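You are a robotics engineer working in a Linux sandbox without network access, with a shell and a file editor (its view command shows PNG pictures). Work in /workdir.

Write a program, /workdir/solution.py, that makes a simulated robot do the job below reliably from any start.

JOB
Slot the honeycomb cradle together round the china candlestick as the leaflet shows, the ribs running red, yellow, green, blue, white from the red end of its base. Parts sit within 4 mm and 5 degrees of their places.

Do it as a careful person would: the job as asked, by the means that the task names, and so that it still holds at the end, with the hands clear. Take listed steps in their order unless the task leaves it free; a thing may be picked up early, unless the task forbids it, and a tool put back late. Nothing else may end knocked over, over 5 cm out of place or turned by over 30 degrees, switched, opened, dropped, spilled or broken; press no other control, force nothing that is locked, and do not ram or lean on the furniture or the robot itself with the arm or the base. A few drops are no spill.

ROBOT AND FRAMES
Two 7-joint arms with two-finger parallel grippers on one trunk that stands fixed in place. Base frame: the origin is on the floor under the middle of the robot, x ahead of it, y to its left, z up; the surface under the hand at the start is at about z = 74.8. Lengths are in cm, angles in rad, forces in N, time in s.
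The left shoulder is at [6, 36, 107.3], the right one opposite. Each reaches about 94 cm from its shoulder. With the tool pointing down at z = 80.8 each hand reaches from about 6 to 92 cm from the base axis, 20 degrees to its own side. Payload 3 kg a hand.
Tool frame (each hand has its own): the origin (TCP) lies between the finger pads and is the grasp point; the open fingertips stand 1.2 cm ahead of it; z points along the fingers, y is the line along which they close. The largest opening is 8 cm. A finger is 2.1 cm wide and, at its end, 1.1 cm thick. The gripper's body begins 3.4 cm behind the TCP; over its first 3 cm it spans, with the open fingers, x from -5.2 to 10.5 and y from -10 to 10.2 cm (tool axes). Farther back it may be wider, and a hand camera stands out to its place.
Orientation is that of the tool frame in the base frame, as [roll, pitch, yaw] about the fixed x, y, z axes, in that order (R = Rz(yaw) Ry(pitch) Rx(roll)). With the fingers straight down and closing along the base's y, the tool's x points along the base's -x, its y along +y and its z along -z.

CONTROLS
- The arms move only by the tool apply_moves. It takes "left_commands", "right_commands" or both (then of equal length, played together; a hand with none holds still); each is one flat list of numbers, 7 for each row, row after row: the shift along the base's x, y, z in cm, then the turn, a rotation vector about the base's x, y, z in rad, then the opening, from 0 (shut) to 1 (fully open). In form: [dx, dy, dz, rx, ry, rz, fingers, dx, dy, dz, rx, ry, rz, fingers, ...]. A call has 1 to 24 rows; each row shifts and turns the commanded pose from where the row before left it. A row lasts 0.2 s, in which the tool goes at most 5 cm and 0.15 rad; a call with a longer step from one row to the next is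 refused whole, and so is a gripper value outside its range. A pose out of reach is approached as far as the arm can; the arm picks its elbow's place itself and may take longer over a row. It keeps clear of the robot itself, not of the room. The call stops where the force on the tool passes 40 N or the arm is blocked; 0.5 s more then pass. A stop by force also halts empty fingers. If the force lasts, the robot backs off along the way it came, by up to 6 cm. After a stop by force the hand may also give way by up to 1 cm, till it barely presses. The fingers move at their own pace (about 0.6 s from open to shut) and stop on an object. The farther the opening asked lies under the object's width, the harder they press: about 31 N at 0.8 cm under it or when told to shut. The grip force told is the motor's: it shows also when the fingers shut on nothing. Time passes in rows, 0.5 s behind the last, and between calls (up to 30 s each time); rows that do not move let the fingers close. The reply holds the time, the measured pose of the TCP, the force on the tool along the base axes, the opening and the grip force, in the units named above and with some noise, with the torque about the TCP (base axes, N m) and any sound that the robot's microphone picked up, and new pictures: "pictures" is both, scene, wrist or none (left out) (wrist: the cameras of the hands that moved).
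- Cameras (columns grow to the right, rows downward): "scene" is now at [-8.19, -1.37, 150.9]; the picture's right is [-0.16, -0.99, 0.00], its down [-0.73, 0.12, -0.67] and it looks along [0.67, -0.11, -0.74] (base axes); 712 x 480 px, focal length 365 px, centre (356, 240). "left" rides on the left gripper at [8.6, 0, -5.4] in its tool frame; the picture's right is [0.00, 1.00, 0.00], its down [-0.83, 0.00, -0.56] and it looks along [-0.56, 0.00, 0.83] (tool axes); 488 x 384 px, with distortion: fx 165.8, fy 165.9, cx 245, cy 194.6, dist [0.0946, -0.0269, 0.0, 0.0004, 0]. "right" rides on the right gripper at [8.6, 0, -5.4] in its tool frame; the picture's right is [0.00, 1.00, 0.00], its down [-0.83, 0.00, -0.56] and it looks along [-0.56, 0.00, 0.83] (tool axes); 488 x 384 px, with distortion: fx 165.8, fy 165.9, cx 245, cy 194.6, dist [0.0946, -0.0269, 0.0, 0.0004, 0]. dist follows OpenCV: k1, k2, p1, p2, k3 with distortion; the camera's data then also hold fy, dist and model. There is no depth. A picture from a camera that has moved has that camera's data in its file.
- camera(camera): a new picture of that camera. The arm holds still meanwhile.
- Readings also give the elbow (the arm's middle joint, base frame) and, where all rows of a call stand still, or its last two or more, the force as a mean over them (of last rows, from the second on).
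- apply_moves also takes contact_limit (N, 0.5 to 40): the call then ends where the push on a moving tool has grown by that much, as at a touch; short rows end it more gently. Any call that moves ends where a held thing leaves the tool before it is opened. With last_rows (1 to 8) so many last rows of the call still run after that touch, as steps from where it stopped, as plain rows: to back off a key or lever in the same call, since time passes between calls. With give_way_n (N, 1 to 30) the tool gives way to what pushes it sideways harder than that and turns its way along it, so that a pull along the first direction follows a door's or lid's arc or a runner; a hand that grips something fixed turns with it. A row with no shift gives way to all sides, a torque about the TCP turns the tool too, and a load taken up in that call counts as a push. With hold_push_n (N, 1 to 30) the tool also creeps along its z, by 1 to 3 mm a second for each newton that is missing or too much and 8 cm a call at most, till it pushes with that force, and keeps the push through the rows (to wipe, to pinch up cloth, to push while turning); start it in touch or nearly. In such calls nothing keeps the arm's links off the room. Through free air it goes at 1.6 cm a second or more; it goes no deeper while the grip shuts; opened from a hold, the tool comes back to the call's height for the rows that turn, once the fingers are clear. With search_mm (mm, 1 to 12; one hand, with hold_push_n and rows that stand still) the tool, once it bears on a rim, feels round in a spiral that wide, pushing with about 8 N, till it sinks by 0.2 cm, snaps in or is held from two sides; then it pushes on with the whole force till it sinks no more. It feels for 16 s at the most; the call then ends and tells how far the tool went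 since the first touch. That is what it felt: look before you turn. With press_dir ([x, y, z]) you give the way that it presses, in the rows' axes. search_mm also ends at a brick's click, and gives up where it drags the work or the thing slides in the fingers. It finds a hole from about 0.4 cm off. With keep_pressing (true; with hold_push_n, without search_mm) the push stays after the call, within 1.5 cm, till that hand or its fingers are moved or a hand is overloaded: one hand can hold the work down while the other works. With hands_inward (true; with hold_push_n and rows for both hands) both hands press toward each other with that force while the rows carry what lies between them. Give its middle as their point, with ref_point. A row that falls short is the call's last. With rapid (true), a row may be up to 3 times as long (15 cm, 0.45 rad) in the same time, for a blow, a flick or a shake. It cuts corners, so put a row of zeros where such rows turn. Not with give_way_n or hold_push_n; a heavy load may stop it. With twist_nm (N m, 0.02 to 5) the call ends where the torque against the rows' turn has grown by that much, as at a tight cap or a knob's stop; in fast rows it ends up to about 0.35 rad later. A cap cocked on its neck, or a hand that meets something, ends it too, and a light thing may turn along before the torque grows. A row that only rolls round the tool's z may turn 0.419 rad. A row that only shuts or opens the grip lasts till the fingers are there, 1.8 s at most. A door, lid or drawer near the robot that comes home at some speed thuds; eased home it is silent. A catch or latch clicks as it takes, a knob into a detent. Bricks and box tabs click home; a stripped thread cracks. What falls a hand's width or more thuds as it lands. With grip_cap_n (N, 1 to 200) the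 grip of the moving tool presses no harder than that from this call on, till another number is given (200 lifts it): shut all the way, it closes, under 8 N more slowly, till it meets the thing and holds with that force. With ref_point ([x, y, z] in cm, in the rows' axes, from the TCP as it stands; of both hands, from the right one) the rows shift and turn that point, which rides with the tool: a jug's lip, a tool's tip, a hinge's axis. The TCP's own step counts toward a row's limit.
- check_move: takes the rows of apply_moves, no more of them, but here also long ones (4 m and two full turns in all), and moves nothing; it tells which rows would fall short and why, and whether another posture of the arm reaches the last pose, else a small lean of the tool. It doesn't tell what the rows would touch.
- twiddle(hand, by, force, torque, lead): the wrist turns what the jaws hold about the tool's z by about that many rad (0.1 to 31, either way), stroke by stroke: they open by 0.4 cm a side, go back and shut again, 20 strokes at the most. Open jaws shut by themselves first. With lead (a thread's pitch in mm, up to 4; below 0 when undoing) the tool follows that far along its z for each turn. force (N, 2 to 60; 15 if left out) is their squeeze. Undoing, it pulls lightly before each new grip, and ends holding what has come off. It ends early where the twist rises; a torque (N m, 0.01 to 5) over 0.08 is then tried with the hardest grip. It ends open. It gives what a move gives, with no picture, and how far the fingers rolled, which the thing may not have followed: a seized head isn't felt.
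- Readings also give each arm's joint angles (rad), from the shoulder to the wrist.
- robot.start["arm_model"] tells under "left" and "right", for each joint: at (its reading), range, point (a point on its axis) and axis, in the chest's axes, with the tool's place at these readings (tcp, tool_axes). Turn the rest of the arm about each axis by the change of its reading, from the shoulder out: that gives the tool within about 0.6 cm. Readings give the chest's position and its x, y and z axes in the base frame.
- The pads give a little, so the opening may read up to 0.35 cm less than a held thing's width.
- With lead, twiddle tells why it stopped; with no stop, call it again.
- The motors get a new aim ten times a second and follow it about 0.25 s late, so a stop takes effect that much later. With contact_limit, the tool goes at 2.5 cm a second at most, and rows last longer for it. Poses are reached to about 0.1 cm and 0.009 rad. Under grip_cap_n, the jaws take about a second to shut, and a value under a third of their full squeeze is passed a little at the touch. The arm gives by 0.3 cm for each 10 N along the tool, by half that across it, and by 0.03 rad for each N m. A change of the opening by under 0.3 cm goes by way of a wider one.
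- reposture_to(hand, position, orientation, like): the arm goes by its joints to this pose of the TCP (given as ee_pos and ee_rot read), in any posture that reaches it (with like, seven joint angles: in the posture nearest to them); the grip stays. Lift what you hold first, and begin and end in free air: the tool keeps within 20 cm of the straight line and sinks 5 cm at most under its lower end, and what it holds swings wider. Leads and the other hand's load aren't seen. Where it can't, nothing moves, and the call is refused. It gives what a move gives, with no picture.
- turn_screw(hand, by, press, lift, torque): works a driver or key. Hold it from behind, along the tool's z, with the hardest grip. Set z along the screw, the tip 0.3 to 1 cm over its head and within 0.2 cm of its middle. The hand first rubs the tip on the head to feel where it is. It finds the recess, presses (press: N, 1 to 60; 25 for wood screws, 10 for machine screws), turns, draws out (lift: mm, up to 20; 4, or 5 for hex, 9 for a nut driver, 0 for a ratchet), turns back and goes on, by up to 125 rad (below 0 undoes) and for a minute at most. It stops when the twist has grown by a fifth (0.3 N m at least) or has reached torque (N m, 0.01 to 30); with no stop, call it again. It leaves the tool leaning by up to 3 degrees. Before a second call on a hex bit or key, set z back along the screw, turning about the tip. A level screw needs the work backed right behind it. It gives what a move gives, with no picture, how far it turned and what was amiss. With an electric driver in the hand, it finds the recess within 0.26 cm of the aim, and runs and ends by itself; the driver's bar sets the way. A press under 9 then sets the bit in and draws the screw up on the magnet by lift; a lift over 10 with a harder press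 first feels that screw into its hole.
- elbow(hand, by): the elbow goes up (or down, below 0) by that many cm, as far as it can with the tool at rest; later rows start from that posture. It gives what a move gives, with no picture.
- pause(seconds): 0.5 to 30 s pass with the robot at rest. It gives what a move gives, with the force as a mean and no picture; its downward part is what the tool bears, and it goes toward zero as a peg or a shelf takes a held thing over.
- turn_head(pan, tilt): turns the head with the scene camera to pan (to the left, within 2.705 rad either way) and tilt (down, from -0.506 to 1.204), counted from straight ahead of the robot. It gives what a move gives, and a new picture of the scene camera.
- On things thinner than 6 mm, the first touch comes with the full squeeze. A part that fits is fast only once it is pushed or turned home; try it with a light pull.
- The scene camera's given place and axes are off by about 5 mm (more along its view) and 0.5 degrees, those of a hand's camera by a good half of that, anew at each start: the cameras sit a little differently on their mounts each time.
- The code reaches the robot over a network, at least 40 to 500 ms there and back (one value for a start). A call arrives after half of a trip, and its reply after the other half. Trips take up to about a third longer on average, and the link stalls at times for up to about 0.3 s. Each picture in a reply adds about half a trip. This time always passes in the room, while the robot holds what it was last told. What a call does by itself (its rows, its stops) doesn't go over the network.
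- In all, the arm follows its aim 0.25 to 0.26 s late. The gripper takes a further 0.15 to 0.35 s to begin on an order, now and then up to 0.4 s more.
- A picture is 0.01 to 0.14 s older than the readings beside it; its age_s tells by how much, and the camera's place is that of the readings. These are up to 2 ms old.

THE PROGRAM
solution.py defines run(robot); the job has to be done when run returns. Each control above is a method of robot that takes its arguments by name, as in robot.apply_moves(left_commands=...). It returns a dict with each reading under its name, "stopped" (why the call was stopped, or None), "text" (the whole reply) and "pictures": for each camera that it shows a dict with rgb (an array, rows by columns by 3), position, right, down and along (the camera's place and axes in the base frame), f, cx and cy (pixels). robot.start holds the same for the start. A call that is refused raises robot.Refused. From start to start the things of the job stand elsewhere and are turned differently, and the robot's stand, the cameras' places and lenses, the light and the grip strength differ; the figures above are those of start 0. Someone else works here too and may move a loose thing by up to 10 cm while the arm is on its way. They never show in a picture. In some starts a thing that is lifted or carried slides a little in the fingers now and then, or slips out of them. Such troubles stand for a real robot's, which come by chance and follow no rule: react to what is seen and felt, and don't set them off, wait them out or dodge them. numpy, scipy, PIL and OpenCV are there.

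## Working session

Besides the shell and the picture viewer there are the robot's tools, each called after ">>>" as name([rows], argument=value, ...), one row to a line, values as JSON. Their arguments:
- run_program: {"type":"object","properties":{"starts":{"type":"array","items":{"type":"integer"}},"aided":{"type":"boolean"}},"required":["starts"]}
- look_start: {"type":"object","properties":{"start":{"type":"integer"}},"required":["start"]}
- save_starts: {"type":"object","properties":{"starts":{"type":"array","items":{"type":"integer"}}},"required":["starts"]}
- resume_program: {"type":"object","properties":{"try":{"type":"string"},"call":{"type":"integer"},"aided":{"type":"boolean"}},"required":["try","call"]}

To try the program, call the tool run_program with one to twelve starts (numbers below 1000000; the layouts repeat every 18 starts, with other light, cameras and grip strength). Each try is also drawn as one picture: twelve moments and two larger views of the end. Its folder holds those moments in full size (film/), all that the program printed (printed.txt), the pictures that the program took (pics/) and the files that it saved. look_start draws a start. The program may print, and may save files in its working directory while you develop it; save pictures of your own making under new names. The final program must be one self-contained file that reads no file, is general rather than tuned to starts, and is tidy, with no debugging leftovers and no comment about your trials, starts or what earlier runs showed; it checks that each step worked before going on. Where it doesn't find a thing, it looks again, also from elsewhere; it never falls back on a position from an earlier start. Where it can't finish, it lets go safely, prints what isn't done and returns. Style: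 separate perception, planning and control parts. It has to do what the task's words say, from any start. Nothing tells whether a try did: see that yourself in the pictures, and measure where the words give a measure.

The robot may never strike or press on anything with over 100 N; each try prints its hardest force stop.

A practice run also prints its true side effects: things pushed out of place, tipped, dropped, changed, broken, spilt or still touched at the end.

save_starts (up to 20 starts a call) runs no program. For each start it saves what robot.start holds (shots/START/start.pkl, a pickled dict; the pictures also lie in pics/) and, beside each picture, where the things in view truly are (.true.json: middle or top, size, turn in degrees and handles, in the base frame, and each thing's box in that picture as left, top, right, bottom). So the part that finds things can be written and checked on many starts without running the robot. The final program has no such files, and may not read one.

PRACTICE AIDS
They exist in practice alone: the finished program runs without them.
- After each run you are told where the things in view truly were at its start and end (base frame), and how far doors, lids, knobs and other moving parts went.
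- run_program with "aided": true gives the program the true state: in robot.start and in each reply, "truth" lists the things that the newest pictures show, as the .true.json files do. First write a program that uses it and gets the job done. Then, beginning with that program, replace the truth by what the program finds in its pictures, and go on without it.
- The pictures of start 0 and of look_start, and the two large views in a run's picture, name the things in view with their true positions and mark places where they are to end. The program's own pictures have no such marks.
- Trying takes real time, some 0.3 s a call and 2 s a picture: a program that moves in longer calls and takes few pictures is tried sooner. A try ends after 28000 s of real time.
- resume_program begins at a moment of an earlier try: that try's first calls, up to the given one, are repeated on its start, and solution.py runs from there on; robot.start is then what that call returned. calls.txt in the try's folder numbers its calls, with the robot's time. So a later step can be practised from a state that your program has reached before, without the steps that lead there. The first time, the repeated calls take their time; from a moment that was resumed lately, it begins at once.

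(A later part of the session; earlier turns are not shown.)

```bash
cd /workdir; cat src/d_plan.py src/e_control.py
```

```text
# ======================================================================================================
# Planning
# ======================================================================================================

SHOULDER = {hand: np.array([6.0, 36.0 * side, 107.3]) for hand, side in SIDE.items()}
UPPER_ARM, FOREARM = 32.7, 39.3
ARM_FOLDED, ARM_LENGTH = 22.5, 71.3  # shoulder to wrist, a little inside what the elbow allows
HAND_BODY = [(-2.0, 2.0, -8.4, 7.0, -3.4, -2.3), (-3.1, 3.1, -8.4, 7.0, -3.4, -2.7),
             (-3.5, 3.5, -10.2, 10.2, -4.0, -3.35), (-4.5, 4.5, -10.2, 10.2, -12.6, -4.0),
             (-5.3, -4.0, -3.0, 3.0, -9.0, -4.4), (6.5, 10.5, -2.3, 2.3, -9.0, -4.5),
             (0.0, 9.0, -2.3, 2.3, -13.0, -6.8), (-5.0, 5.0, -5.0, 5.0, -28.0, -12.6)]
SLACK = 0.8  # how much wider than a part the fingers stand when they pass over it


def wrist_centre(hand, tool):
    root = tool[:3, 3] - 20.7 * tool[:3, 2]
    inward = SHOULDER[hand] - root
    return root + 8.8 * unit(inward - tool[:3, 2] * (inward @ tool[:3, 2]))


def stretch(hand, tool):
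    return np.linalg.norm(wrist_centre(hand, tool) - SHOULDER[hand])


def bend(hand, tool):
    """How far the fingers point below the forearm, in rad.  Near zero the wrist flips over."""
    reach = wrist_centre(hand, tool) - SHOULDER[hand]
    length, ahead = np.linalg.norm(reach), unit(reach)
    up = unit((0, 0, 1) - ahead * ahead[2])
    dip = 0.21 + np.arccos(np.clip((FOREARM ** 2 + length ** 2 - UPPER_ARM ** 2) / (2 * FOREARM * length), -1, 1))
    return np.arctan2(-tool[:3, 2] @ up, tool[:3, 2] @ ahead) - dip


def easy_yaw(hand, tool):
    """The turn about the vertical at which the last joint stands in the middle of its range."""
    return heading(tool[:3, 3] - SHOULDER[hand]) - 45 * SIDE[hand]


def split_yaw(hand, tool):
    """The tool's turn about the vertical, counted the way the wrist takes to it, and the tilt that remains."""
    x, y, z, w = Rotation.from_matrix(tool[:3, :3] @ DOWN[:3, :3].T).as_quat()
    middle = easy_yaw(hand, tool)
    yaw = middle + (2 * np.degrees(np.arctan2(z, w)) - middle + 180) % 360 - 180
    return yaw, rotvec((turn("z", -yaw) @ tool @ DOWN.T)[:3, :3])


def upright(hand, tool):
    return shift(*tool[:3, 3]) @ turn("z", split_yaw(hand, tool)[0]) @ DOWN


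def reachable(hand, tool):
    return (ARM_FOLDED < stretch(hand, tool) < ARM_LENGTH and bend(hand, tool) > -0.8
            and abs(split_yaw(hand, tool)[0] - easy_yaw(hand, tool)) < 158)


def pulled_in(hand, tool, spare=1.0):
    """The pose drawn toward the shoulder till the arm has some length to spare."""
    for _ in range(60):
        if stretch(hand, tool) < ARM_LENGTH - spare:
            break
        tool = shift(*0.7 * unit(SHOULDER[hand][:2] - tool[:2, 3])) @ tool
    return tool


def between(hand, start, end, step=4.5, step_degrees=8.0):
    """Poses from start to end along a straight line, turning the way that the wrist allows."""
    (yaw_a, tilt_a), (yaw_b, tilt_b) = split_yaw(hand, start), split_yaw(hand, end)
    angle = np.hypot(yaw_b - yaw_a, np.degrees(np.linalg.norm(tilt_b - tilt_a)))
    count = int(max(1, np.ceil(np.linalg.norm(end[:3, 3] - start[:3, 3]) / step), np.ceil(angle / step_degrees)))
    return [make_pose(start[:3, 3] + t * (end[:3, 3] - start[:3, 3]),
                      turn("z", yaw_a + t * (yaw_b - yaw_a))[:3, :3] @ matrix(tilt_a + t * (tilt_b - tilt_a))
                      @ DOWN[:3, :3]) for t in np.arange(1, count + 1) / count]


def follow(hand, start, waypoints, step=4.5, step_degrees=8.0):
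    return [pose for a, b in zip([start, *waypoints], waypoints) for pose in between(hand, a, b, step, step_degrees)]


def finger_boxes(tool, opening):
    inner = opening / 2
    return boxes(tool, [(-wide, wide, *sorted((side * inner, side * (inner + thick))), back, front)
                        for side in (1, -1)
                        for wide, thick, back, front in ((1.1, 1.1, -0.4, 1.2), (1.2, 2.1, -3.4, -0.39))])


def hand_boxes(hand, tool, opening):
    wrist = boxes(shift(*wrist_centre(hand, tool)), (-6.5, 6.5, -6.5, 6.5, -6, 6))
    return np.vstack([finger_boxes(tool, opening), boxes(tool, HAND_BODY), wrist])


def route(hand, start, end, bench, opening, load=None, grasp=None):
    """Waypoints up from start, across and down to end that keep the hand and its load clear, or None."""
    obstacles = bench.obstacles(without=load)

    def swept(poses):
        sags = [turn("y", sag) @ inverse(grasp) for sag in (-load.sag, load.sag)] if load else []
        held = [load.solid(pose @ sag) for pose in poses for sag in sags]
        return np.vstack([hand_boxes(hand, pose, opening) for pose in poses] + held)

    def lifted(pose, height):
        return raised(pose, max(0.0, height - pose[2, 3]))

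    least_bend = min(0.2, bend(hand, start) - 0.05, bend(hand, end) - 0.05)
    hubs = [None] + [bench.spot(ahead, left * SIDE[hand], 0) for ahead, left in ((-2, 12), (-12, 20), (4, 0), (8, 20))]
    for rise, hub, straighten in itertools.product((8, 11, 14, 17, 20, 23, 27), hubs, (False, True)):
        first, last = lifted(start, bench.level + rise), lifted(end, bench.level + rise)
        middle = [upright(hand, pose) if straighten else pose.copy() for pose in (first, last)]
        for pose in middle if hub is not None else ():
            pose[:3, 3] = *hub[:2], max(first[2, 3], last[2, 3])
        waypoints = [first, *middle, last] if straighten or hub is not None else [first, last]
        poses = follow(hand, first, waypoints[1:], 3.0, 12.0)
        if not all(ARM_FOLDED < stretch(hand, pose) < ARM_LENGTH + 0.5 and bend(hand, pose) > least_bend
                   for pose in poses):
            continue
        room, things = obstacles[:3], np.vstack([obstacles[3:], bench.blanket(4.0)])
        if (gap(swept(poses), room) > min(1.5, gap(swept([first, last]), room) - 0.1)
                and gap(swept(poses + [first] * (rise < 20)), things) > 1.5):
            return [*waypoints, end]
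    return None


@dataclass
class Transfer:
    """One way to take a part from where it is to a goal."""
    hand: str
    grasp: np.ndarray    # the tool in the part's frame
    source: np.ndarray   # the part when the fingers have shut on it
    goal: np.ndarray     # the part when it is let go
    opening: float
    cost: float
    upward: np.ndarray   # the part's own up before it is touched

    @property
    def pick(self):
        return self.source @ self.grasp

    @property
    def approach(self):
        return shift(*(2.0 + self.opening / 2) * self.upward) @ self.pick

    @property
    def lifted(self):
        return shift(*2.5 * unit(self.source[:3, 2] + (0, 0, 1))) @ self.pick

    @property
    def place(self):
        return self.goal @ self.grasp

    def hover(self, entry):
        return raised(self.place, entry + 1.6)


def board_grasps(kind):
    """Grasps on a board's upper edge as (tool in the board's frame, cost), from good to poor."""
    half, height = BOARD[kind]
    spots = {"wall": (2.25, 6.75, 11.4), "lower": (4.2, half - 0.25), "upper": (0.0, 4.5, half - 0.25),
             "rail": (0.0, 2.6, 5.5, 8.0, half - 0.6)}[kind]
    for along in sorted({sign * a for a in spots for sign in (1, -1)}):
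        outward = np.sign(along)
        for tilt in (0, 10, 22, 28, 35, 50) if abs(along) > 4.3 else (0,):
            for flip, depth in itertools.product((0, 180), (0.8, 0.25, 0.1, -0.1)):
                if depth < 0.25 and tilt == 0:
                    continue
                tool = shift(along, 0, height - depth) @ turn("y", outward * tilt) @ turn("z", flip) @ DOWN
                camera_outside = tilt > 0 and tool[2, 0] < 0
                yield tool, 0.25 * abs(along) + 0.05 * tilt + 1.5 * (0.8 - depth) + 0.6 * camera_outside


def stick_grasps():
    """Grasps across the candlestick's flank: near its balance point, and slim enough to pass between the walls."""
    for flip in (0, 180):
        yield shift(1.3, 0, 0.5) @ turn("z", flip) @ DOWN, 0.0


def transfers(part, goals, bench):
    """All ways to take the part to one of the goals that fit the arms and the room, the best first."""
    obstacles = bench.obstacles(without=part)
    is_stick = part.kind == "stick"
    in_rack = part.pose[2, 3] > bench.level + (BENCH_LEVEL + RACK_LEVEL) / 2
    leans = (0, 8, 16) if is_stick else (0, 4, 7, 10) if in_rack else (0, 6, 12, 20, 30)
    ends = [(goal @ turn("z", spin) @ turn("x", lean), 0.5 * abs(lean) + 0.01 * k) for k, goal in enumerate(goals)
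            for spin in ((0,) if is_stick else (0, 180)) for lean in ((0, 2.5, -2.5) if part.kind == "wall" else (0,))]
    tipped, upward, found = lean_of(part.pose), part.pose[:3, 2], []
    for grasp, grasp_cost in stick_grasps() if is_stick else board_grasps(part.kind):
        if gap(boxes(grasp, HAND_BODY), part.solid(np.eye(4))) < (-0.7 if is_stick else 0.3):
            continue
        for hand in HANDS:
            places = []
            for goal, cost in ends:
                tool = goal @ grasp
                if reachable(hand, tool) and reachable(hand, raised(tool, 10)):
                    clear = 1.0 if is_stick else gap(hand_boxes(hand, tool, part.width + SLACK), obstacles)
                    if clear > 0.05:
                        places.append((goal, cost + pose_cost(hand, tool, clear)))
            for lean in sorted({sign * a for a in leans for sign in (1, -1)}) if places else ():
                source = part.pose @ turn("x", lean - tipped)
                tool = source @ grasp
                sway = np.sin(np.radians(abs(lean - tipped))) * (grasp[2, 3] + 0.5)
                opening = part.width + SLACK + 2 * sway + 0.8 * is_stick
                if (opening > 8.0 or not reachable(hand, tool)
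                        or stretch(hand, source @ shift(z=12) @ grasp) > ARM_LENGTH + 0.3):
                    continue
                passing = [hand_boxes(hand, shift(*up * upward) @ tool, opening) for up in (0, 3, 6, 10)]
                clear = gap(np.vstack(passing + [part.solid(source @ shift(z=2))]), obstacles)
                if clear < 0.05:
                    continue
                cost = grasp_cost + 0.22 * abs(lean - tipped) + pose_cost(hand, tool, clear)
                for goal, place_cost in places:
                    spin = abs(split_yaw(hand, tool)[0] - split_yaw(hand, goal @ grasp)[0])
                    found.append(Transfer(hand, grasp, source, goal, opening, cost + place_cost + 0.006 * spin, upward))
    return sorted(found, key=lambda way: way.cost)


def pose_cost(hand, tool, clear):
    """What counts against a pose: little room, an arm at its limits or across, a wrist straight or wound up."""
    wound = max(0.0, abs(split_yaw(hand, tool)[0] - easy_yaw(hand, tool)) - 125)
    reach = stretch(hand, tool)
    return (max(0.0, 0.8 - clear) + 0.5 * max(0.0, reach - 69.5, 25.0 - reach) + 0.02 * reach + 0.02 * wound
            + 3 * max(0.0, 0.35 - bend(hand, tool)) + 0.12 * max(0.0, -SIDE[hand] * tool[1, 3] - 10))


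def standing_spots(part, bench):
    """Free places for a board: on the bench's front edge, and where a board of its length has left a rack."""
    spots = [shift(*bench.spot(-12.4, 25 * side, BENCH_LEVEL)) @ turn("z", 90) for side in (1, -1)]
    spots += [gone.pose for gone in bench.vacated if gone.shape.bounds[1, 0] == part.shape.bounds[1, 0]]
    return [spot for spot in spots if gap(part.solid(spot), bench.obstacles()[3:]) > 1.2]


def stepping_stones(part, goals, bench):
    """The few free places from which a board is easiest to take on to one of the goals."""
    costs = []
    for spot in standing_spots(part, bench) if part.kind in BOARD else ():
        there = replace(part, pose=spot)
        ways = transfers(there, goals, bench.with_parts([there if p is part else p for p in bench.parts]))
        costs += [(way.cost, spot) for way in ways[:1]]
    return [spot for _, spot in sorted(costs, key=lambda pair: pair[0])[:2]]


def shut_in(rail, pose, bench):
    """Whether a rail at this pose would be hard for the hands to reach once the rest of the cradle stands."""
    there = replace(rail, pose=pose)
    later = bench.with_parts([there] + [Part(part.kind, part.colour, bench.cradle @ seat) for part in bench.parts
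                                        if part.kind != "rail" for seat in seats(part.kind, part.colour)])
    ways = transfers(there, [bench.cradle @ seat for seat in seats("rail")], later)
    return len(ways) < 8 or ways[0].cost > 11


def tamping_poses(hand, part, seat, point, bench):
    """Poses in which the shut fingers' tips touch a seated board's rim, those nearest to a point first."""
    obstacles, (half, height), poses = bench.obstacles(without=part), BOARD[part.kind], []
    for grasp, cost in board_grasps(part.kind):
        tip = apply(grasp, [(x, 0, 1.2) for x in np.linspace(-0.9, 0.9, 7)])
        tool = seat @ shift(z=height - tip[np.abs(tip[:, 0]) < half, 2].min()) @ grasp
        if reachable(hand, tool) and gap(hand_boxes(hand, tool, 0.0), obstacles) > 0.05:
            poses.append((np.linalg.norm(tool[:3, 3] - point) + cost + pose_cost(hand, tool, 1.0), tool))
    return [tool for _, tool in sorted(poses, key=lambda pair: pair[0])]


def stick_shoves(seat, offset):
    """Strokes of the shut fingers that bring the candlestick's end from this offset back to its place."""
    side = np.sign(offset)
    return [[seat @ shift(side * along, 0, 1.9) @ turn("z", flip) @ DOWN for along in (13.4 + abs(offset), 12.35)]
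            for flip in (0, 180)]


def viewpoint(camera, yaw, tilt):
    """The tool pose that puts its camera at a point.  With a tilt of 34 degrees the camera looks straight down."""
    return shift(*camera) @ turn("z", yaw) @ turn("y", tilt) @ DOWN @ shift(-8.6, 0, 5.4)


def viewpoints(hand, point, height, bench, yaw, tilt):
    """Tool poses from which the hand's camera sees a point, those most like the one asked for first."""
    obstacles, found = bench.obstacles(), []
    for more, lean, veer in itertools.product((0, 3, 7), (34, 22, 10, 0), range(-180, 180, 30)):
        back = (height + more) * np.tan(np.radians(max(20.0 - lean, -5.0)))
        camera = point + apply(turn("z", yaw + veer), (-back, 0, height + more))
        camera[1] = np.clip(camera[1], bench.cradle[1, 3] - 36, bench.cradle[1, 3] + 33)
        wanted = viewpoint(camera, yaw + veer, lean)
        tool = pulled_in(hand, wanted)
        short = np.linalg.norm(tool - wanted)
        if short < 6 + 2 * more and reachable(hand, tool) and bend(hand, tool) > 0.25:
            spin = abs(split_yaw(hand, tool)[0] - yaw)
            found.append((0.3 * more + 0.5 * short + 0.05 * abs(lean - tilt) + 0.012 * spin
                          + pose_cost(hand, tool, 1.0), tool))
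    return (tool for _, tool in sorted(found, key=lambda pair: pair[0])
            if gap(hand_boxes(hand, tool, 8.0), obstacles) > 1.6)


def parking(hand, middle):
    """A pose beside the robot that leaves the bench to the other hand and to the head's camera."""
    return shift(37, SIDE[hand] * np.clip(44 + SIDE[hand] * middle, 40, 56), 117) @ DOWN
# ======================================================================================================
# Control
# ======================================================================================================

class Arms:
    """Moves the hands between poses and keeps the newest readings."""

    def __init__(self, robot):
        self.robot = robot
        self.state = dict(robot.start)
        self.opening = {hand: 8.0 for hand in HANDS}

    def pose(self, hand):
        return make_pose(self.state[f"{hand}_ee_pos"],
                         Rotation.from_euler("xyz", self.state[f"{hand}_ee_rot"]).as_matrix())

    def width(self, hand):
        return self.state[f"{hand}_grip_width"]

    def _rows(self, hand, poses):
        """Rows through the poses.  Steps too small for the arm to take are carried over to the next row."""
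        rows, at = [], self.pose(hand)
        for pose in poses:
            step, spin = pose[:3, 3] - at[:3, 3], rotvec(pose[:3, :3] @ at[:3, :3].T)
            step *= np.linalg.norm(step) > 0.055
            spin *= np.linalg.norm(spin) > 0.0055
            rows.append([*step, *spin, self.opening[hand] / 8])
            at = make_pose(at[:3, 3] + step, matrix(spin) @ at[:3, :3])
        return rows

    def _still(self, hand, count):
        return [[0.0] * 6 + [self.opening[hand] / 8]] * count

    def _play(self, hand, rows, **options):
        """Runs the rows and tells whether all of them ran."""
        for first in range(0, len(rows), 24):
            commands = [float(value) for row in rows[first:first + 24] for value in row]
            self.state.update(self.robot.apply_moves(**{f"{hand}_commands": commands}, **options))
            if self.state["stopped"]:
                return False
        return True

    def can_follow(self, hand, waypoints):
        rows = self._rows(hand, follow(hand, self.pose(hand), waypoints, 200.0, 80.0))[:24]
        try:
            reply = self.robot.check_move(**{f"{hand}_commands": [float(v) for row in rows for v in row]})
        except self.robot.Refused:
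            return False
        return "fall short" not in reply["text"]

    def move(self, hand, waypoints, step=4.5, opening=None):
        """Goes through free air and tells whether the hand arrived."""
        if opening is not None:
            self.opening[hand] = min(8.0, opening)
        rows = self._rows(hand, follow(hand, self.pose(hand), waypoints, step)) + self._still(hand, 1)
        return self._play(hand, rows) and np.linalg.norm(self.pose(hand)[:3, 3] - waypoints[-1][:3, 3]) < 1.0

    def align(self, hand, goal):
        """Takes out the last millimetre.  A small turn is made as a larger one there and back."""
        for _ in range(2):
            at = self.pose(hand)
            off, spin = goal[:3, 3] - at[:3, 3], rotvec(goal[:3, :3] @ at[:3, :3].T)
            if np.linalg.norm(off[:2]) < 0.06 and abs(off[2]) < 0.15 and np.linalg.norm(spin) < 0.004:
                return
            detour = [make_pose(at[:3, 3], matrix(-0.007 * unit(spin)) @ at[:3, :3])]
            poses = (detour if 0.003 < np.linalg.norm(spin) < 0.006 else []) + between(hand, at, goal, 1.0)
            self._play(hand, self._rows(hand, poses) + self._still(hand, 2))

    def feel(self, hand, goal, limit, step=0.4):
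        """Goes slowly to the goal, or to where something pushes back.  Returns the way that is left."""
        rows = self._rows(hand, between(hand, self.pose(hand), goal, step))
        self._play(hand, rows, contact_limit=limit)
        return np.linalg.norm(goal[:3, 3] - self.pose(hand)[:3, 3])

    def grip(self, hand, opening):
        self.opening[hand] = min(8.0, opening)
        self._play(hand, self._still(hand, 3))
        return self.width(hand)

    def rise(self, hand, height):
        return self.move(hand, [raised(self.pose(hand), height)], 1.5)

    def untwist(self, hand):
        """Where the arm has wound itself up, takes it to the same pose in a posture like its first."""
        joints, first = self.state[f"{hand}_joint angles"], self.robot.start[f"{hand}_joint angles"]
        if joints[5] < 0.1 or abs(joints[4]) > 1.9 or abs(joints[0] + joints[2]) > 2.0:
            try:
                self.state.update(self.robot.reposture_to(hand=hand, position=self.state[f"{hand}_ee_pos"],
                                                          orientation=self.state[f"{hand}_ee_rot"], like=first))
            except self.robot.Refused:
                pass

    def turn_head(self, pan, tilt):
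        return self.robot.turn_head(pan=pan, tilt=tilt)["pictures"]["scene"]

    def picture(self, camera):
        return self.robot.camera(camera=camera)["pictures"][camera]
```

```bash
cd /workdir; cat src/c_perception.py
```

```text
# ======================================================================================================
# Perception
# ======================================================================================================

HUES = {"card": (16, 37, 0.38), "red": (-14, 12, 0.4), "yellow": (40, 65, 0.42), "green": (100, 168, 0.24),
        "china": (174, 206, 0.16), "blue": (208, 245, 0.34)}  # from, to, least saturation
STANDING_PLAY = (0.4, 0.4, 0.08, 0.01, 0.003, 0.03)  # cm along and rad about the axes of a part that stands free
SURE = 0.08  # the support from which a part counts as seen
DEBUG = None


class View:
    """A picture, and the place that it was taken from."""

    def __init__(self, picture, tool=None, opening=8.0, mount=None):
        self.lens = np.array([[picture["f"], 0, picture["cx"]], [0, picture.get("fy", picture["f"]), picture["cy"]],
                              [0, 0, 1]])
        self.distortion = np.asarray(picture.get("dist", np.zeros(5)), float)
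        axes = np.transpose([picture["right"], picture["down"], picture["along"]])
        self.camera = make_pose(picture["position"], Rotation.from_matrix(axes).as_matrix())
        self.tool = tool
        rgb = np.asarray(picture["rgb"], np.float32) + 1
        self.free = np.ones(rgb.shape[:2], np.uint8)
        if tool is not None:
            self._mask_gripper(opening)
        if mount is not None:
            self.camera = tool @ mount
        plain = rgb[(rgb.min(2) > 0.7 * rgb.max(2)) & (rgb.max(2) > 60) & (rgb.max(2) < 245)]
        cast = np.median(plain / plain.mean(1, keepdims=True), axis=0) if len(plain) > 100 else np.ones(3)
        self.image = (rgb / cast).astype(np.float32)
        self.tones = np.log(cv2.GaussianBlur(self.image, (0, 0), 0.6) + 25)

    def _mask_gripper(self, opening):
        for box in finger_boxes(self.tool, opening):
            corners = box[:3] + (np.array(list(itertools.product((-1, 1), repeat=3))) * box[3:6]) @ box[6:].reshape(3, 3)
            cv2.fillConvexPoly(self.free, cv2.convexHull(self.pixels(corners)[0].astype(np.int32)), 0)
        self.free[int(self.lens[1, 2] + 0.72 * self.lens[1, 1]):] = 0
        self.free = cv2.erode(self.free, np.ones((11, 11), np.uint8), borderValue=0)

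    @property
    def eye(self):
        return self.camera[:3, 3]

    def pixels(self, points):
        """Where points appear, and whether the picture shows that place."""
        local = (points - self.eye) @ self.camera[:3, :3]
        x, y = (local[..., i] / np.maximum(local[..., 2], 1e-3) for i in (0, 1))
        k1, k2, p1, p2, k3 = self.distortion
        r2 = np.minimum(x * x + y * y, 3.3)
        radial = 1 + r2 * (k1 + r2 * (k2 + r2 * k3))
        u = (x * radial + 2 * p1 * x * y + p2 * (r2 + 2 * x * x)) * self.lens[0, 0] + self.lens[0, 2]
        v = (y * radial + 2 * p2 * x * y + p1 * (r2 + 2 * y * y)) * self.lens[1, 1] + self.lens[1, 2]
        rows, columns = self.free.shape
        row, column = np.clip(v, 0, rows - 1).astype(int), np.clip(u, 0, columns - 1).astype(int)
        shown = (r2 < 3.3) & (local[..., 2] > 1) & (u > 0) & (v > 0) & (u < columns - 1) & (v < rows - 1)
        return np.stack([u, v], -1), shown & (self.free[row, column] > 0)

    def tint(self, colour):
        """How far each pixel has this colour, from 0 to 1."""
        hue, saturation, value = cv2.split(cv2.cvtColor(self.image, cv2.COLOR_RGB2HSV))
        if colour == "white":
            return (saturation < 0.2) * np.clip(2 * value / np.median(value) - 2.4, 0, 1)
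        low, high, least = HUES[colour]
        return (((hue - low) % 360 < high - low) & (saturation > least)).astype(np.float32)

    def rays(self, pixels):
        """Directions of pixels in the camera's frame."""
        flat = cv2.undistortPointsIter(np.reshape(pixels, (-1, 1, 2)).astype(float), self.lens, self.distortion,
                                       None, None, (3, 30, 1e-9))[:, 0]
        return unit(np.column_stack([flat, np.ones(len(flat))]))


def sample(image, pixels):
    return cv2.remap(image, pixels.astype(np.float32), None, cv2.INTER_LINEAR, borderMode=cv2.BORDER_REPLICATE)


def matched_rays(views):
    """Features seen in two views each, as the views' numbers and the rays in their cameras' frames."""
    sift, matcher, features = cv2.SIFT_create(contrastThreshold=0.012), cv2.BFMatcher(), []
    for view in views:
        grey = np.clip(view.image.mean(2) * 130 / np.mean(view.image), 0, 255).astype(np.uint8)
        grey, free = (cv2.resize(image, None, fx=2, fy=2, interpolation=way)
                      for image, way in ((grey, cv2.INTER_CUBIC), (view.free, cv2.INTER_NEAREST)))
        points, codes = sift.detectAndCompute(grey, free)
        features.append((view.rays((np.array([p.pt for p in points]) + 0.25) / 2 - 0.5), codes))
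    pairs = [(i, j, *features[i][0][best.queryIdx], *features[j][0][best.trainIdx])
             for i, j in itertools.combinations(range(len(views)), 2)
             if np.linalg.norm(views[i].eye - views[j].eye) > 2
             for best, second in matcher.knnMatch(features[i][1], features[j][1], k=2)
             if best.distance < 0.75 * second.distance]
    pairs = np.reshape(pairs, (-1, 8))
    return pairs[:, 0].astype(int), pairs[:, 1].astype(int), pairs[:, 2:5], pairs[:, 5:]


def calibrate(views):
    """The camera's pose on the tool, from the need that rays to the same feature meet.

    Returns it with the features' places."""
    first, second, rays_a, rays_b = matched_rays(views)
    tools = np.array([view.tool for view in views])
    nominal = inverse(views[0].tool) @ views[0].camera

    def mount(change):
        return nominal @ make_pose(change[:3], matrix(change[3:]))

    def lines(change):
        cameras = tools @ mount(change)
        return [(cameras[i, :3, 3], np.einsum("nij,nj->ni", cameras[i, :3, :3], rays))
                for i, rays in ((first, rays_a), (second, rays_b))]

    def misses(change):
        (eye_a, a), (eye_b, b) = lines(change)
        plane_a, plane_b = np.cross(eye_b - eye_a, a), np.cross(eye_b - eye_a, b)
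        return views[0].lens[0, 0] * (plane_a * b).sum(1) / np.sqrt((plane_a ** 2 + plane_b ** 2).sum(1))

    change = np.zeros(6)
    for tolerance in (10, 4, 2, 1.2):
        good = np.abs(misses(change)) < tolerance
        change = least_squares(lambda x: np.append(misses(x)[good], x * np.repeat((0.3, 15), 3)), change,
                               loss="cauchy", f_scale=tolerance / 4).x
    (eye_a, a), (eye_b, b) = lines(change)
    normal = np.cross(a, b)
    depth = (np.cross(eye_b - eye_a, b) * normal).sum(1) / np.maximum((normal ** 2).sum(1), 1e-9)
    good &= (np.linalg.norm(normal, axis=1) > 0.12) & (depth > 5)
    return mount(change), (eye_a + depth[:, None] * a)[good]


class EdgeScan:
    """How strongly the views show edges beside the visible edges of some parts, across each of them."""

    def __init__(self, parts, views, others, reach):
        self.offsets = np.arange(-reach, reach + 0.1, 0.5)  # in pixels
        rows = [self._scan(part, view, [*parts, *others]) + (k, n)
                for k, part in enumerate(parts) for n, view in enumerate(views)]
        self.points, self.across, self.strength = (np.concatenate([row[i] for row in rows]) for i in range(3))
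        self.part, self.view = (np.concatenate([np.full(len(row[0]), row[i]) for row in rows]) for i in (3, 4))

    def _scan(self, part, view, things):
        points, across = part.shape.edges(apply(inverse(part.pose), view.eye))
        points, across = apply(part.pose, points), across @ part.pose[:3, :3].T
        shown = view.pixels(points)[1]
        for thing in things:
            if not shown.any():
                break
            local = inverse(thing.pose)
            shown[shown] = ~thing.shape.hides(apply(local, points[shown]), apply(local, view.eye))
        points, across = points[shown], across[shown]
        if not len(points):
            return points, across, np.zeros((0, len(self.offsets)))
        at = view.pixels(points)[0]
        along = unit(view.pixels(points + 0.01 * np.cross(across, unit(points - view.eye)))[0] - at)
        normal = along[:, ::-1] * (1, -1)
        pixels_per_cm = ((view.pixels(points + 0.01 * across)[0] - at) * normal).sum(1) * 100
        steps = np.arange(self.offsets[0] - 0.5, self.offsets[-1] + 0.6, 0.5)
        line = at[:, None] + steps[:, None] * normal[:, None]
        tones = np.mean([sample(view.tones, line + aside * along[:, None]) for aside in (-1.2, 0, 1.2)], axis=0)
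        change = tones[:, 2:] - tones[:, :-2]
        change = np.linalg.norm(2 * change - change.mean(2, keepdims=True), axis=2)
        return points, across * pixels_per_cm[:, None], change / (change + 0.12)

    def levers(self, frame, rows=slice(None)):
        """Pixels that each point moves across its edge for a shift (cm) and a turn (rad) in a frame's axes."""
        across = self.across[rows] @ frame[:3, :3]
        return np.hstack([across, np.cross(apply(inverse(frame), self.points[rows]), across)])

    def score(self, moves):
        """The mean strength under the points when they are moved by so many pixels, for each column of moves."""
        cells = np.clip(np.rint((moves - self.offsets[0]) * 2), 0, len(self.offsets) - 1).astype(int)
        return np.take_along_axis(self.strength, cells, 1).mean(0)

    def nearest(self, within):
        """For each point, the offset of the best edge near it and how much to trust that."""
        left, middle, right = self.strength[:, :-2], self.strength[:, 1:-1], self.strength[:, 2:]
        worth = middle * (middle > left) * (middle >= right) * np.exp(-0.5 * (self.offsets[1:-1] / within) ** 2)
        best = np.arange(len(worth)), worth.argmax(1)
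        bend = np.minimum(left[best] + right[best] - 2 * middle[best], -1e-6)
        return self.offsets[1:-1][best[1]] + np.clip(0.25 * (left[best] - right[best]) / bend, -0.25, 0.25), worth[best]


def moved(pose, change):
    return pose @ make_pose(change[:3], matrix(change[3:]))


def adjust(groups, views, others, play, with_mounts=()):
    """Moves groups of parts, each as one body, till their edges lie on those in the views.

    play gives how far a group is expected to be off along and about the axes of its first part.  with_mounts
    lists sets of views from one hand, whose camera's pose on the tool is then adjusted too."""
    parts = [part for group in groups for part in group]
    group_of = np.array([k for k, group in enumerate(groups) for _ in group])
    bodies = len(groups) + len(with_mounts)
    stiffness = np.concatenate([1 / np.square(play)] * len(groups) + [np.repeat((4, 1e4), 3)] * len(with_mounts))
    total = np.zeros(6 * bodies)
    for within in (1.5, 1.1, 0.8, 0.6):
        scan = EdgeScan(parts, views, others, 4)
        offsets, trust = scan.nearest(within)
        levers = np.zeros((len(offsets), bodies, 6))
        for k, group in enumerate(groups):
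            rows = group_of[scan.part] == k
            levers[rows, k] = scan.levers(group[0].pose, rows)
        for k, shared in enumerate(with_mounts, len(groups)):
            for view in shared:
                rows = scan.view == views.index(view)
                levers[rows, k] = -scan.levers(view.camera, rows)
        levers, change = levers.reshape(len(offsets), 6 * bodies), np.zeros(6 * bodies)
        for _ in range(4):
            weights = 0.5 * trust / (1 + ((offsets - levers @ change) / (0.6 * within)) ** 2)
            change = np.linalg.solve(levers.T @ (weights[:, None] * levers) + np.diag(stiffness),
                                     levers.T @ (weights * offsets) - stiffness * total)
        total += change
        for group, step in zip(groups, change.reshape(-1, 6)):
            motion = moved(group[0].pose, step) @ inverse(group[0].pose)
            for part in group:
                part.pose = motion @ part.pose
        for shared, step in zip(with_mounts, change.reshape(-1, 6)[len(groups):]):
            for view in shared:
                view.camera = moved(view.camera, step)


def slide_to_fit(parts, views, others, reach):
    """Moves parts as one body to where their edges fit best, within a reach along and about the first one's axes."""
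    scan = EdgeScan(parts, views, others, 14)
    if not len(scan.points):
        return
    levers = scan.levers(parts[0].pose)[::1 + len(scan.points) // 1500]
    scan.strength = ndimage.gaussian_filter1d(scan.strength[::1 + len(scan.points) // 1500], 1.2, axis=1)
    counts = np.ceil(np.multiply(reach, np.sqrt(np.mean(levers ** 2, axis=0))) / 0.7).astype(int).clip(0, 8)
    changes = np.array(list(itertools.product(*(np.arange(-n, n + 1) * r / max(n, 1) for n, r in zip(counts, reach)))))
    scores = np.concatenate([scan.score(levers @ some.T) for some in np.array_split(changes, 1 + len(changes) // 500)])
    motion = moved(parts[0].pose, changes[scores.argmax()]) @ inverse(parts[0].pose)
    for part in parts:
        part.pose = motion @ part.pose


def evidence(part, views, others):
    """How much better the views show edges under the part's own than beside them, summed, and how much they show."""
    scan = EdgeScan([part], views, others, 4)
    on_edge = np.abs(scan.offsets) < 0.6
    gain = scan.strength[:, on_edge].mean(1) - scan.strength[:, ~on_edge].mean(1)
    weights = np.minimum(np.linalg.norm(scan.across, axis=1) / 10, 1) ** 2
    return gain @ weights, weights.sum()


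def support(part, views, others):
    """How well the views bear out a part's pose: about 0 where it is not."""
    gain, amount = evidence(part, views, others)
    return gain / (amount + 20)


def best_views(part, views, count=6):
    """The views that show the part largest."""
    points = apply(part.pose, part.shape.points[::7])
    sizes = [view.pixels(points)[1] @ np.linalg.norm(points - view.eye, axis=1) ** -2 for view in views]
    return [views[k] for k in np.argsort(sizes)[::-1][:count]]


class Chart:
    """A level plane above the bench, on which views are laid out as if seen from above."""
    CELL = 0.2

    def __init__(self, views, area, level):
        x, y = np.meshgrid(np.arange(*area[:2], self.CELL), np.arange(*area[2:], self.CELL))
        self.points, self.sheets = np.dstack([x, y, np.full_like(x, level)]).astype(np.float32), []
        for view in views:
            pixels, shown = view.pixels(self.points)
            distance = np.linalg.norm(view.eye - self.points, axis=2)
            weight = ((view.eye[2] - level) / distance / np.maximum(distance / 22, 1)) ** 2
            weight *= cv2.erode(shown.astype(np.uint8), np.ones((5, 5), np.uint8))
            self.sheets.append((view, pixels.astype(np.float32), weight.astype(np.float32)))

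    def share(self, colour):
        """The share of the views in which each place has this colour."""
        return (sum(weight * sample(view.tint(colour), pixels) for view, pixels, weight in self.sheets)
                / (sum(weight for *_, weight in self.sheets) + 1e-3))

    def vacant(self, parts):
        """Where none of the parts stands."""
        vacant = np.ones(self.points.shape[:2], np.float32)
        for part in parts:
            local, bounds = apply(inverse(part.pose), self.points)[..., :2], part.shape.bounds[:, :2]
            vacant[((local > bounds[0] - 1.2) & (local < bounds[1] + 1.2)).all(2)] = 0
        return vacant

    def grain(self):
        """For a heading, how much the edges in the views run along it (above 0) or across it (below 0)."""
        total = 0
        for view, pixels, weight in self.sheets:
            along_y, along_x = np.gradient(sample(view.tones, pixels), axis=(0, 1))
            slope = along_x + 1j * along_y
            total = total - weight * (slope ** 2).sum(2) / ((np.abs(slope) ** 2).sum(2) + 0.01)
        total /= sum(weight for *_, weight in self.sheets) + 0.2
        return lambda yaw: (total * np.exp(-2j * np.radians(yaw))).real.astype(np.float32)

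    def best_fits(self, layer, stencil, count):
        """The poses at which a stencil of weighted rectangles (x0, x1, y0, y1, weight) covers the most of a layer."""
        half = int(np.abs(np.array(stencil)[:, :4]).max() * 1.2 / self.CELL)
        x, y = np.meshgrid(*[np.arange(-half, half + 1) * self.CELL] * 2)
        best, yaws = np.full(self.points.shape[:2], -np.inf), np.zeros(self.points.shape[:2])
        for yaw in range(0, 180, 3):
            cosine, sine = turn("z", yaw)[:2, 0]
            u, v = cosine * x + sine * y, cosine * y - sine * x
            patches = [((x0 < u) & (u < x1) & (y0 < v) & (v < y1), weight) for x0, x1, y0, y1, weight in stencil]
            kernel = sum(patch * np.float32(weight / patch.sum()) for patch, weight in patches)
            score = cv2.filter2D(layer(yaw), -1, kernel, borderType=cv2.BORDER_CONSTANT)
            yaws[score > best], best = yaw, np.maximum(score, best)
        fits = []
        for _ in range(count):
            cell = np.unravel_index(best.argmax(), best.shape)
            fits.append(shift(*self.points[cell]) @ turn("z", yaws[cell]))
            local = np.abs(apply(inverse(fits[-1]), self.points))
            best[(local[..., 0] < 4) & (local[..., 1] < 1.2)] = -np.inf
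        return fits


def rim_stencil(kind):
    """Edges run along the sides of a board's rim, and across it at its ends and in its cells."""
    half, height = BOARD[kind]
    spans = np.sort([x for x, z in outline(kind, "") if z == height]).reshape(-1, 2)
    strips = [(x0, x1, y - wide, y + wide, weight / len(spans)) for x0, x1 in spans for y, wide, weight in
              ((0.5, 0.15, 1), (-0.5, 0.15, 1), (0, 0.2, -1), (1.15, 0.25, -0.3), (-1.15, 0.25, -0.3))]
    return strips + [(x - 0.2, x + 0.2, -0.5, 0.5, -min(0.2, 1.2 / spans.size)) for x in spans.ravel()]


def find_base(views, area):
    """The base: a large plain sheet of card with a red patch at one end."""
    chart = Chart(views, area, BASE_LEVEL)
    card, red = chart.share("card"), chart.share("red")
    plain = cv2.erode(card, np.ones((3, 3), np.uint8))
    pose = chart.best_fits(lambda yaw: plain, [(-11, 11, -8.5, 8.5, 1), (-14.5, 14.5, 11, 14, -0.2),
                                               (-14.5, 14.5, -14, -11, -0.2), (-14.5, 14.5, -8.5, 8.5, 0.5)], 1)[0]
    local = apply(inverse(pose), chart.points)
    inside = (np.abs(local[..., 0]) < 17) & (np.abs(local[..., 1]) < 4.5)
    patch = inside & (red > 0.5) & (np.abs(local[..., 0]) > 9)
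    if card[inside].mean() < 0.6 or patch.sum() * chart.CELL ** 2 < 5:
        return None
    x, y, _ = np.median(local[patch], axis=0)
    return Part("base", pose=pose @ shift(x - 13 * np.sign(x), y) @ turn("z", 180 * (x > 0)), seated=True)


def proposals(part, views, level, area, known):
    """Poses at which the views may show a part like this one, upright on the bench or in a rack."""
    kind, colour = part.kind, part.colour
    if kind == "stick":
        chart = Chart(views, area, level + REST_LEVEL)
        china = chart.share("china")
        pose = chart.best_fits(lambda yaw: china, [(-11.5, 11.5, -1, 1, 1), (-13, 13, 3, 5, -0.3),
                                                   (-13, 13, -5, -3, -0.3)], 1)[0]
        return [pose, pose @ turn("z", 180)]
    half, height = BOARD[kind]
    poses = []
    for floor in (RACK_LEVEL, BENCH_LEVEL):
        chart = Chart(views, area, level + floor + height)
        vacant = chart.vacant(known)
        if colour:
            tape = chart.share(colour) * vacant
            fits = chart.best_fits(lambda yaw: tape, [(TAPE[0], half, -0.5, 0.5, 1), (-half, -TAPE[0], -0.5, 0.5, 1),
                                                      (-5.5, 5.5, -0.5, 0.5, -1), (-8, 8, 1, 2, -2),
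                                                      (-8, 8, -2, -1, -2)], 2)
        else:
            grain, card = chart.grain(), cv2.dilate(chart.share("card"), np.ones((7, 7), np.uint8)) ** 2 * vacant
            fits = chart.best_fits(lambda yaw: grain(yaw) * card, rim_stencil(kind), 8)
        poses += [raised(pose, -height) for pose in fits]
    return poses


def settle(part, views, others, reach=(1.0, 0.4, 0.0, 0.0, 0.0, 0.03)):
    """Fits a standing part to the views, and tells how well they bear it out."""
    views = best_views(part, views)
    slide_to_fit([part], views, others, reach)
    adjust([[part]], views, others, STANDING_PLAY)
    return support(part, views, others)


def remeasure(part, views, others):
    """Fits a part that stands upright or leans in its rack, and tells how well the views bear it out."""
    views, start, height = best_views(part, views), levelled(part.pose), part.shape.bounds[1, 2]
    best = settle(trial := replace(part, pose=start), views, others), levelled(trial.pose)
    for lean, pivot in itertools.product((RACK_LEAN, -RACK_LEAN), (0, height)) if height > 4 else ():
        trial.pose = start @ shift(z=pivot) @ turn("x", lean) @ shift(z=-pivot)
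        score = 0.8 * settle(trial, views, others, (1.0, 0.4, 0.0, 0.04, 0.0, 0.03))
        if score > best[0]:
            best = score, levelled(trial.pose) @ turn("x", lean_of(trial.pose))
    if DEBUG: print('   remeasure', round(best[0], 2), round(lean_of(best[1])))
    score, part.pose = best
    return score


def support_near(part, view, others):
    """How well one view bears out that the part still stands about where it did."""
    trial = replace(part)
    adjust([[trial]], [view], others, STANDING_PLAY)
    if DEBUG: print('   still', round(support(trial, [view], others), 2))
    return support(trial, [view], others)


def seat_error(part, views, others):
    """A part's pose in its seat's frame as the views show it, home or caught on the way there, or None."""
    slope, fits = np.degrees(1.0 / part.shape.bounds[1, 0]), []
    for height, pitch in ((0.0, 0.0), (1.7, 0.0), (1.0, slope), (1.0, -slope)):
        trial = replace(part, pose=part.pose @ shift(z=height) @ turn("y", pitch))
        slide_to_fit([trial], views, others, (0.8, 0.3, 0.8, 0.0, 0.04, 0.0))
        adjust([[trial]], views, others, (0.4, 0.4, 0.4, 0.01, 0.03, 0.02))
        fits.append((evidence(trial, views, others)[0] * (0.72 if height else 1.0), trial))
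    best = max(fits, key=lambda fit: fit[0])[1]
    if DEBUG: print('   seat', part.name, (inverse(part.pose) @ best.pose)[:3, 3], np.degrees(rotvec((inverse(part.pose) @ best.pose)[:3, :3])), round(support(best, views, others), 2))
    return inverse(part.pose) @ best.pose if support(best, views, others) > SURE else None


def find_parts(bench, views, area, wanted, fit=settle):
    """Gives a pose to each of the wanted parts that the views show, the best fits first."""
    def looks(part):
        return part.colour or part.kind

    for _, alike in itertools.groupby(sorted(wanted, key=looks), looks):
        alike, known = list(alike), bench.placed()
        guesses = [Part(kind, alike[0].colour, pose) for pose in proposals(alike[0], views, bench.level, area, known)
                   for kind in sorted({part.kind for part in alike})]
        scored = sorted(((fit(guess, views, known), guess) for guess in guesses), key=lambda pair: -pair[0])
        for score, guess in scored:
            part = next((part for part in alike if part.pose is None and part.kind == guess.kind), None)
            if DEBUG: DEBUG.append((guess, score))
            if part and score > SURE and gap(guess.solid(), np.vstack([p.solid() for p in bench.placed()])) > -0.3:
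                part.pose = guess.pose


def sort_ribs(bench, views):
    """Tells lower from upper ribs by their cut-outs.  In doubt, a rib is taken to be like those next to it."""
    ribs = [part for part in bench.parts if part.colour]

    def lowerness(rib):
        trials = [Part(kind, rib.colour, raised(rib.pose, BOARD[rib.kind][1] - BOARD[kind][1])) for kind in ("lower", "upper")]
        return np.subtract(*(evidence(trial, best_views(rib, views), bench.placed(rib))[0] for trial in trials))

    own = {rib: lowerness(rib) for rib in ribs}
    votes = {rib: own[rib] + 0.3 * sum(own[other] for other in ribs if other is not rib
                                       and np.linalg.norm(other.pose[:3, 3] - rib.pose[:3, 3]) < 8) for rib in ribs}
    if DEBUG: print('lowerness', np.array([sorted(own[r] for r in ribs if r.colour == c) for c in COLOURS]).T.round())
    for colour in COLOURS:
        lower, upper = (rib for rib in ribs if rib.colour == colour)
        if votes[lower] < votes[upper]:
            lower.pose, upper.pose = raised(upper.pose, 0.2), raised(lower.pose, -0.2)


def likely_leaflet(bench):
    """A box round all the room behind the base in which the leaflet's board may stand."""
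    return boxes(shift(*bench.spot(17, 0, BENCH_LEVEL)) @ turn("y", 29), (0, 12, -44, 18, 0, LEAFLET[1]))


def find_leaflet(cloud, bench):
    """A box round the leaflet's board, which is the steep plane that most features lie in, or None."""
    cloud = cloud[(np.abs(cloud - bench.spot(28, 0, 13)) < (24, 50, 14)).all(1)]
    for part in bench.placed():
        local = apply(inverse(part.pose), cloud)
        cloud = cloud[((local < part.shape.bounds[0] - 1) | (local > part.shape.bounds[1] + 1)).any(1)]
    if len(cloud) < 40:
        return None
    corners = cloud[np.random.default_rng(0).integers(len(cloud), size=(600, 3))]
    normals = unit(np.cross(corners[:, 1] - corners[:, 0], corners[:, 2] - corners[:, 0]))
    inliers = np.abs(cloud @ normals.T - (corners[:, 0] * normals).sum(1)) < 0.5
    inliers &= (np.abs(normals[:, 2]) < 0.7) & (np.abs(normals[:, 0]) > 0.4)
    points = cloud[inliers[:, inliers.sum(0).argmax()]]
    if len(points) < 40:
        return None
    normal = np.linalg.svd(points - points.mean(0), full_matrices=False)[2][2]
    normal *= np.sign(normal[0])
    sideways = unit(np.cross((0, 0, 1), normal))
    upward = np.cross(normal, sideways)
    foot = points.mean(0) - upward * (points[:, 2].mean() - bench.level - BENCH_LEVEL) / upward[2]
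    right, left = np.percentile((points - foot) @ sideways, (1, 99))
    unseen = max(LEAFLET[0] - (left - right) - 2.0, 3.0)
    if DEBUG: print(len(points), len(cloud), 'foot', foot, 'normal', normal, 'span', left - right, 'ends', foot + sideways * left, foot + sideways * right)
    return boxes(make_pose(foot, np.transpose([normal, sideways, upward])),
                 (-0.2, 3.0, right - unseen, left + unseen, 0, LEAFLET[1]))


def read_bench(bench, views):
    """Finds the parts in both hands' views, and fits the parts and the cameras' mounts to each other."""
    everything = [view for hand in HANDS for view in views[hand]]

    def find(*kinds):
        find_parts(bench, everything, bench.area, [p for p in bench.parts if p.kind in kinds and p.pose is None])

    def fit_all():
        adjust([[part] for part in bench.placed()], everything, [], (0.5, 0.5, 0.4, 0.01, 0.005, 0.03), views.values())

    settle(bench.base, everything, [], (1.5, 1.5, 0.3, 0.0, 0.0, 0.05))
    find("stick", "lower", "upper")
    fit_all()
    if all(part.pose is not None for part in bench.parts if part.colour):
        sort_ribs(bench, everything)
    fit_all()
    find("wall")
    find("rail")
    fit_all()
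```

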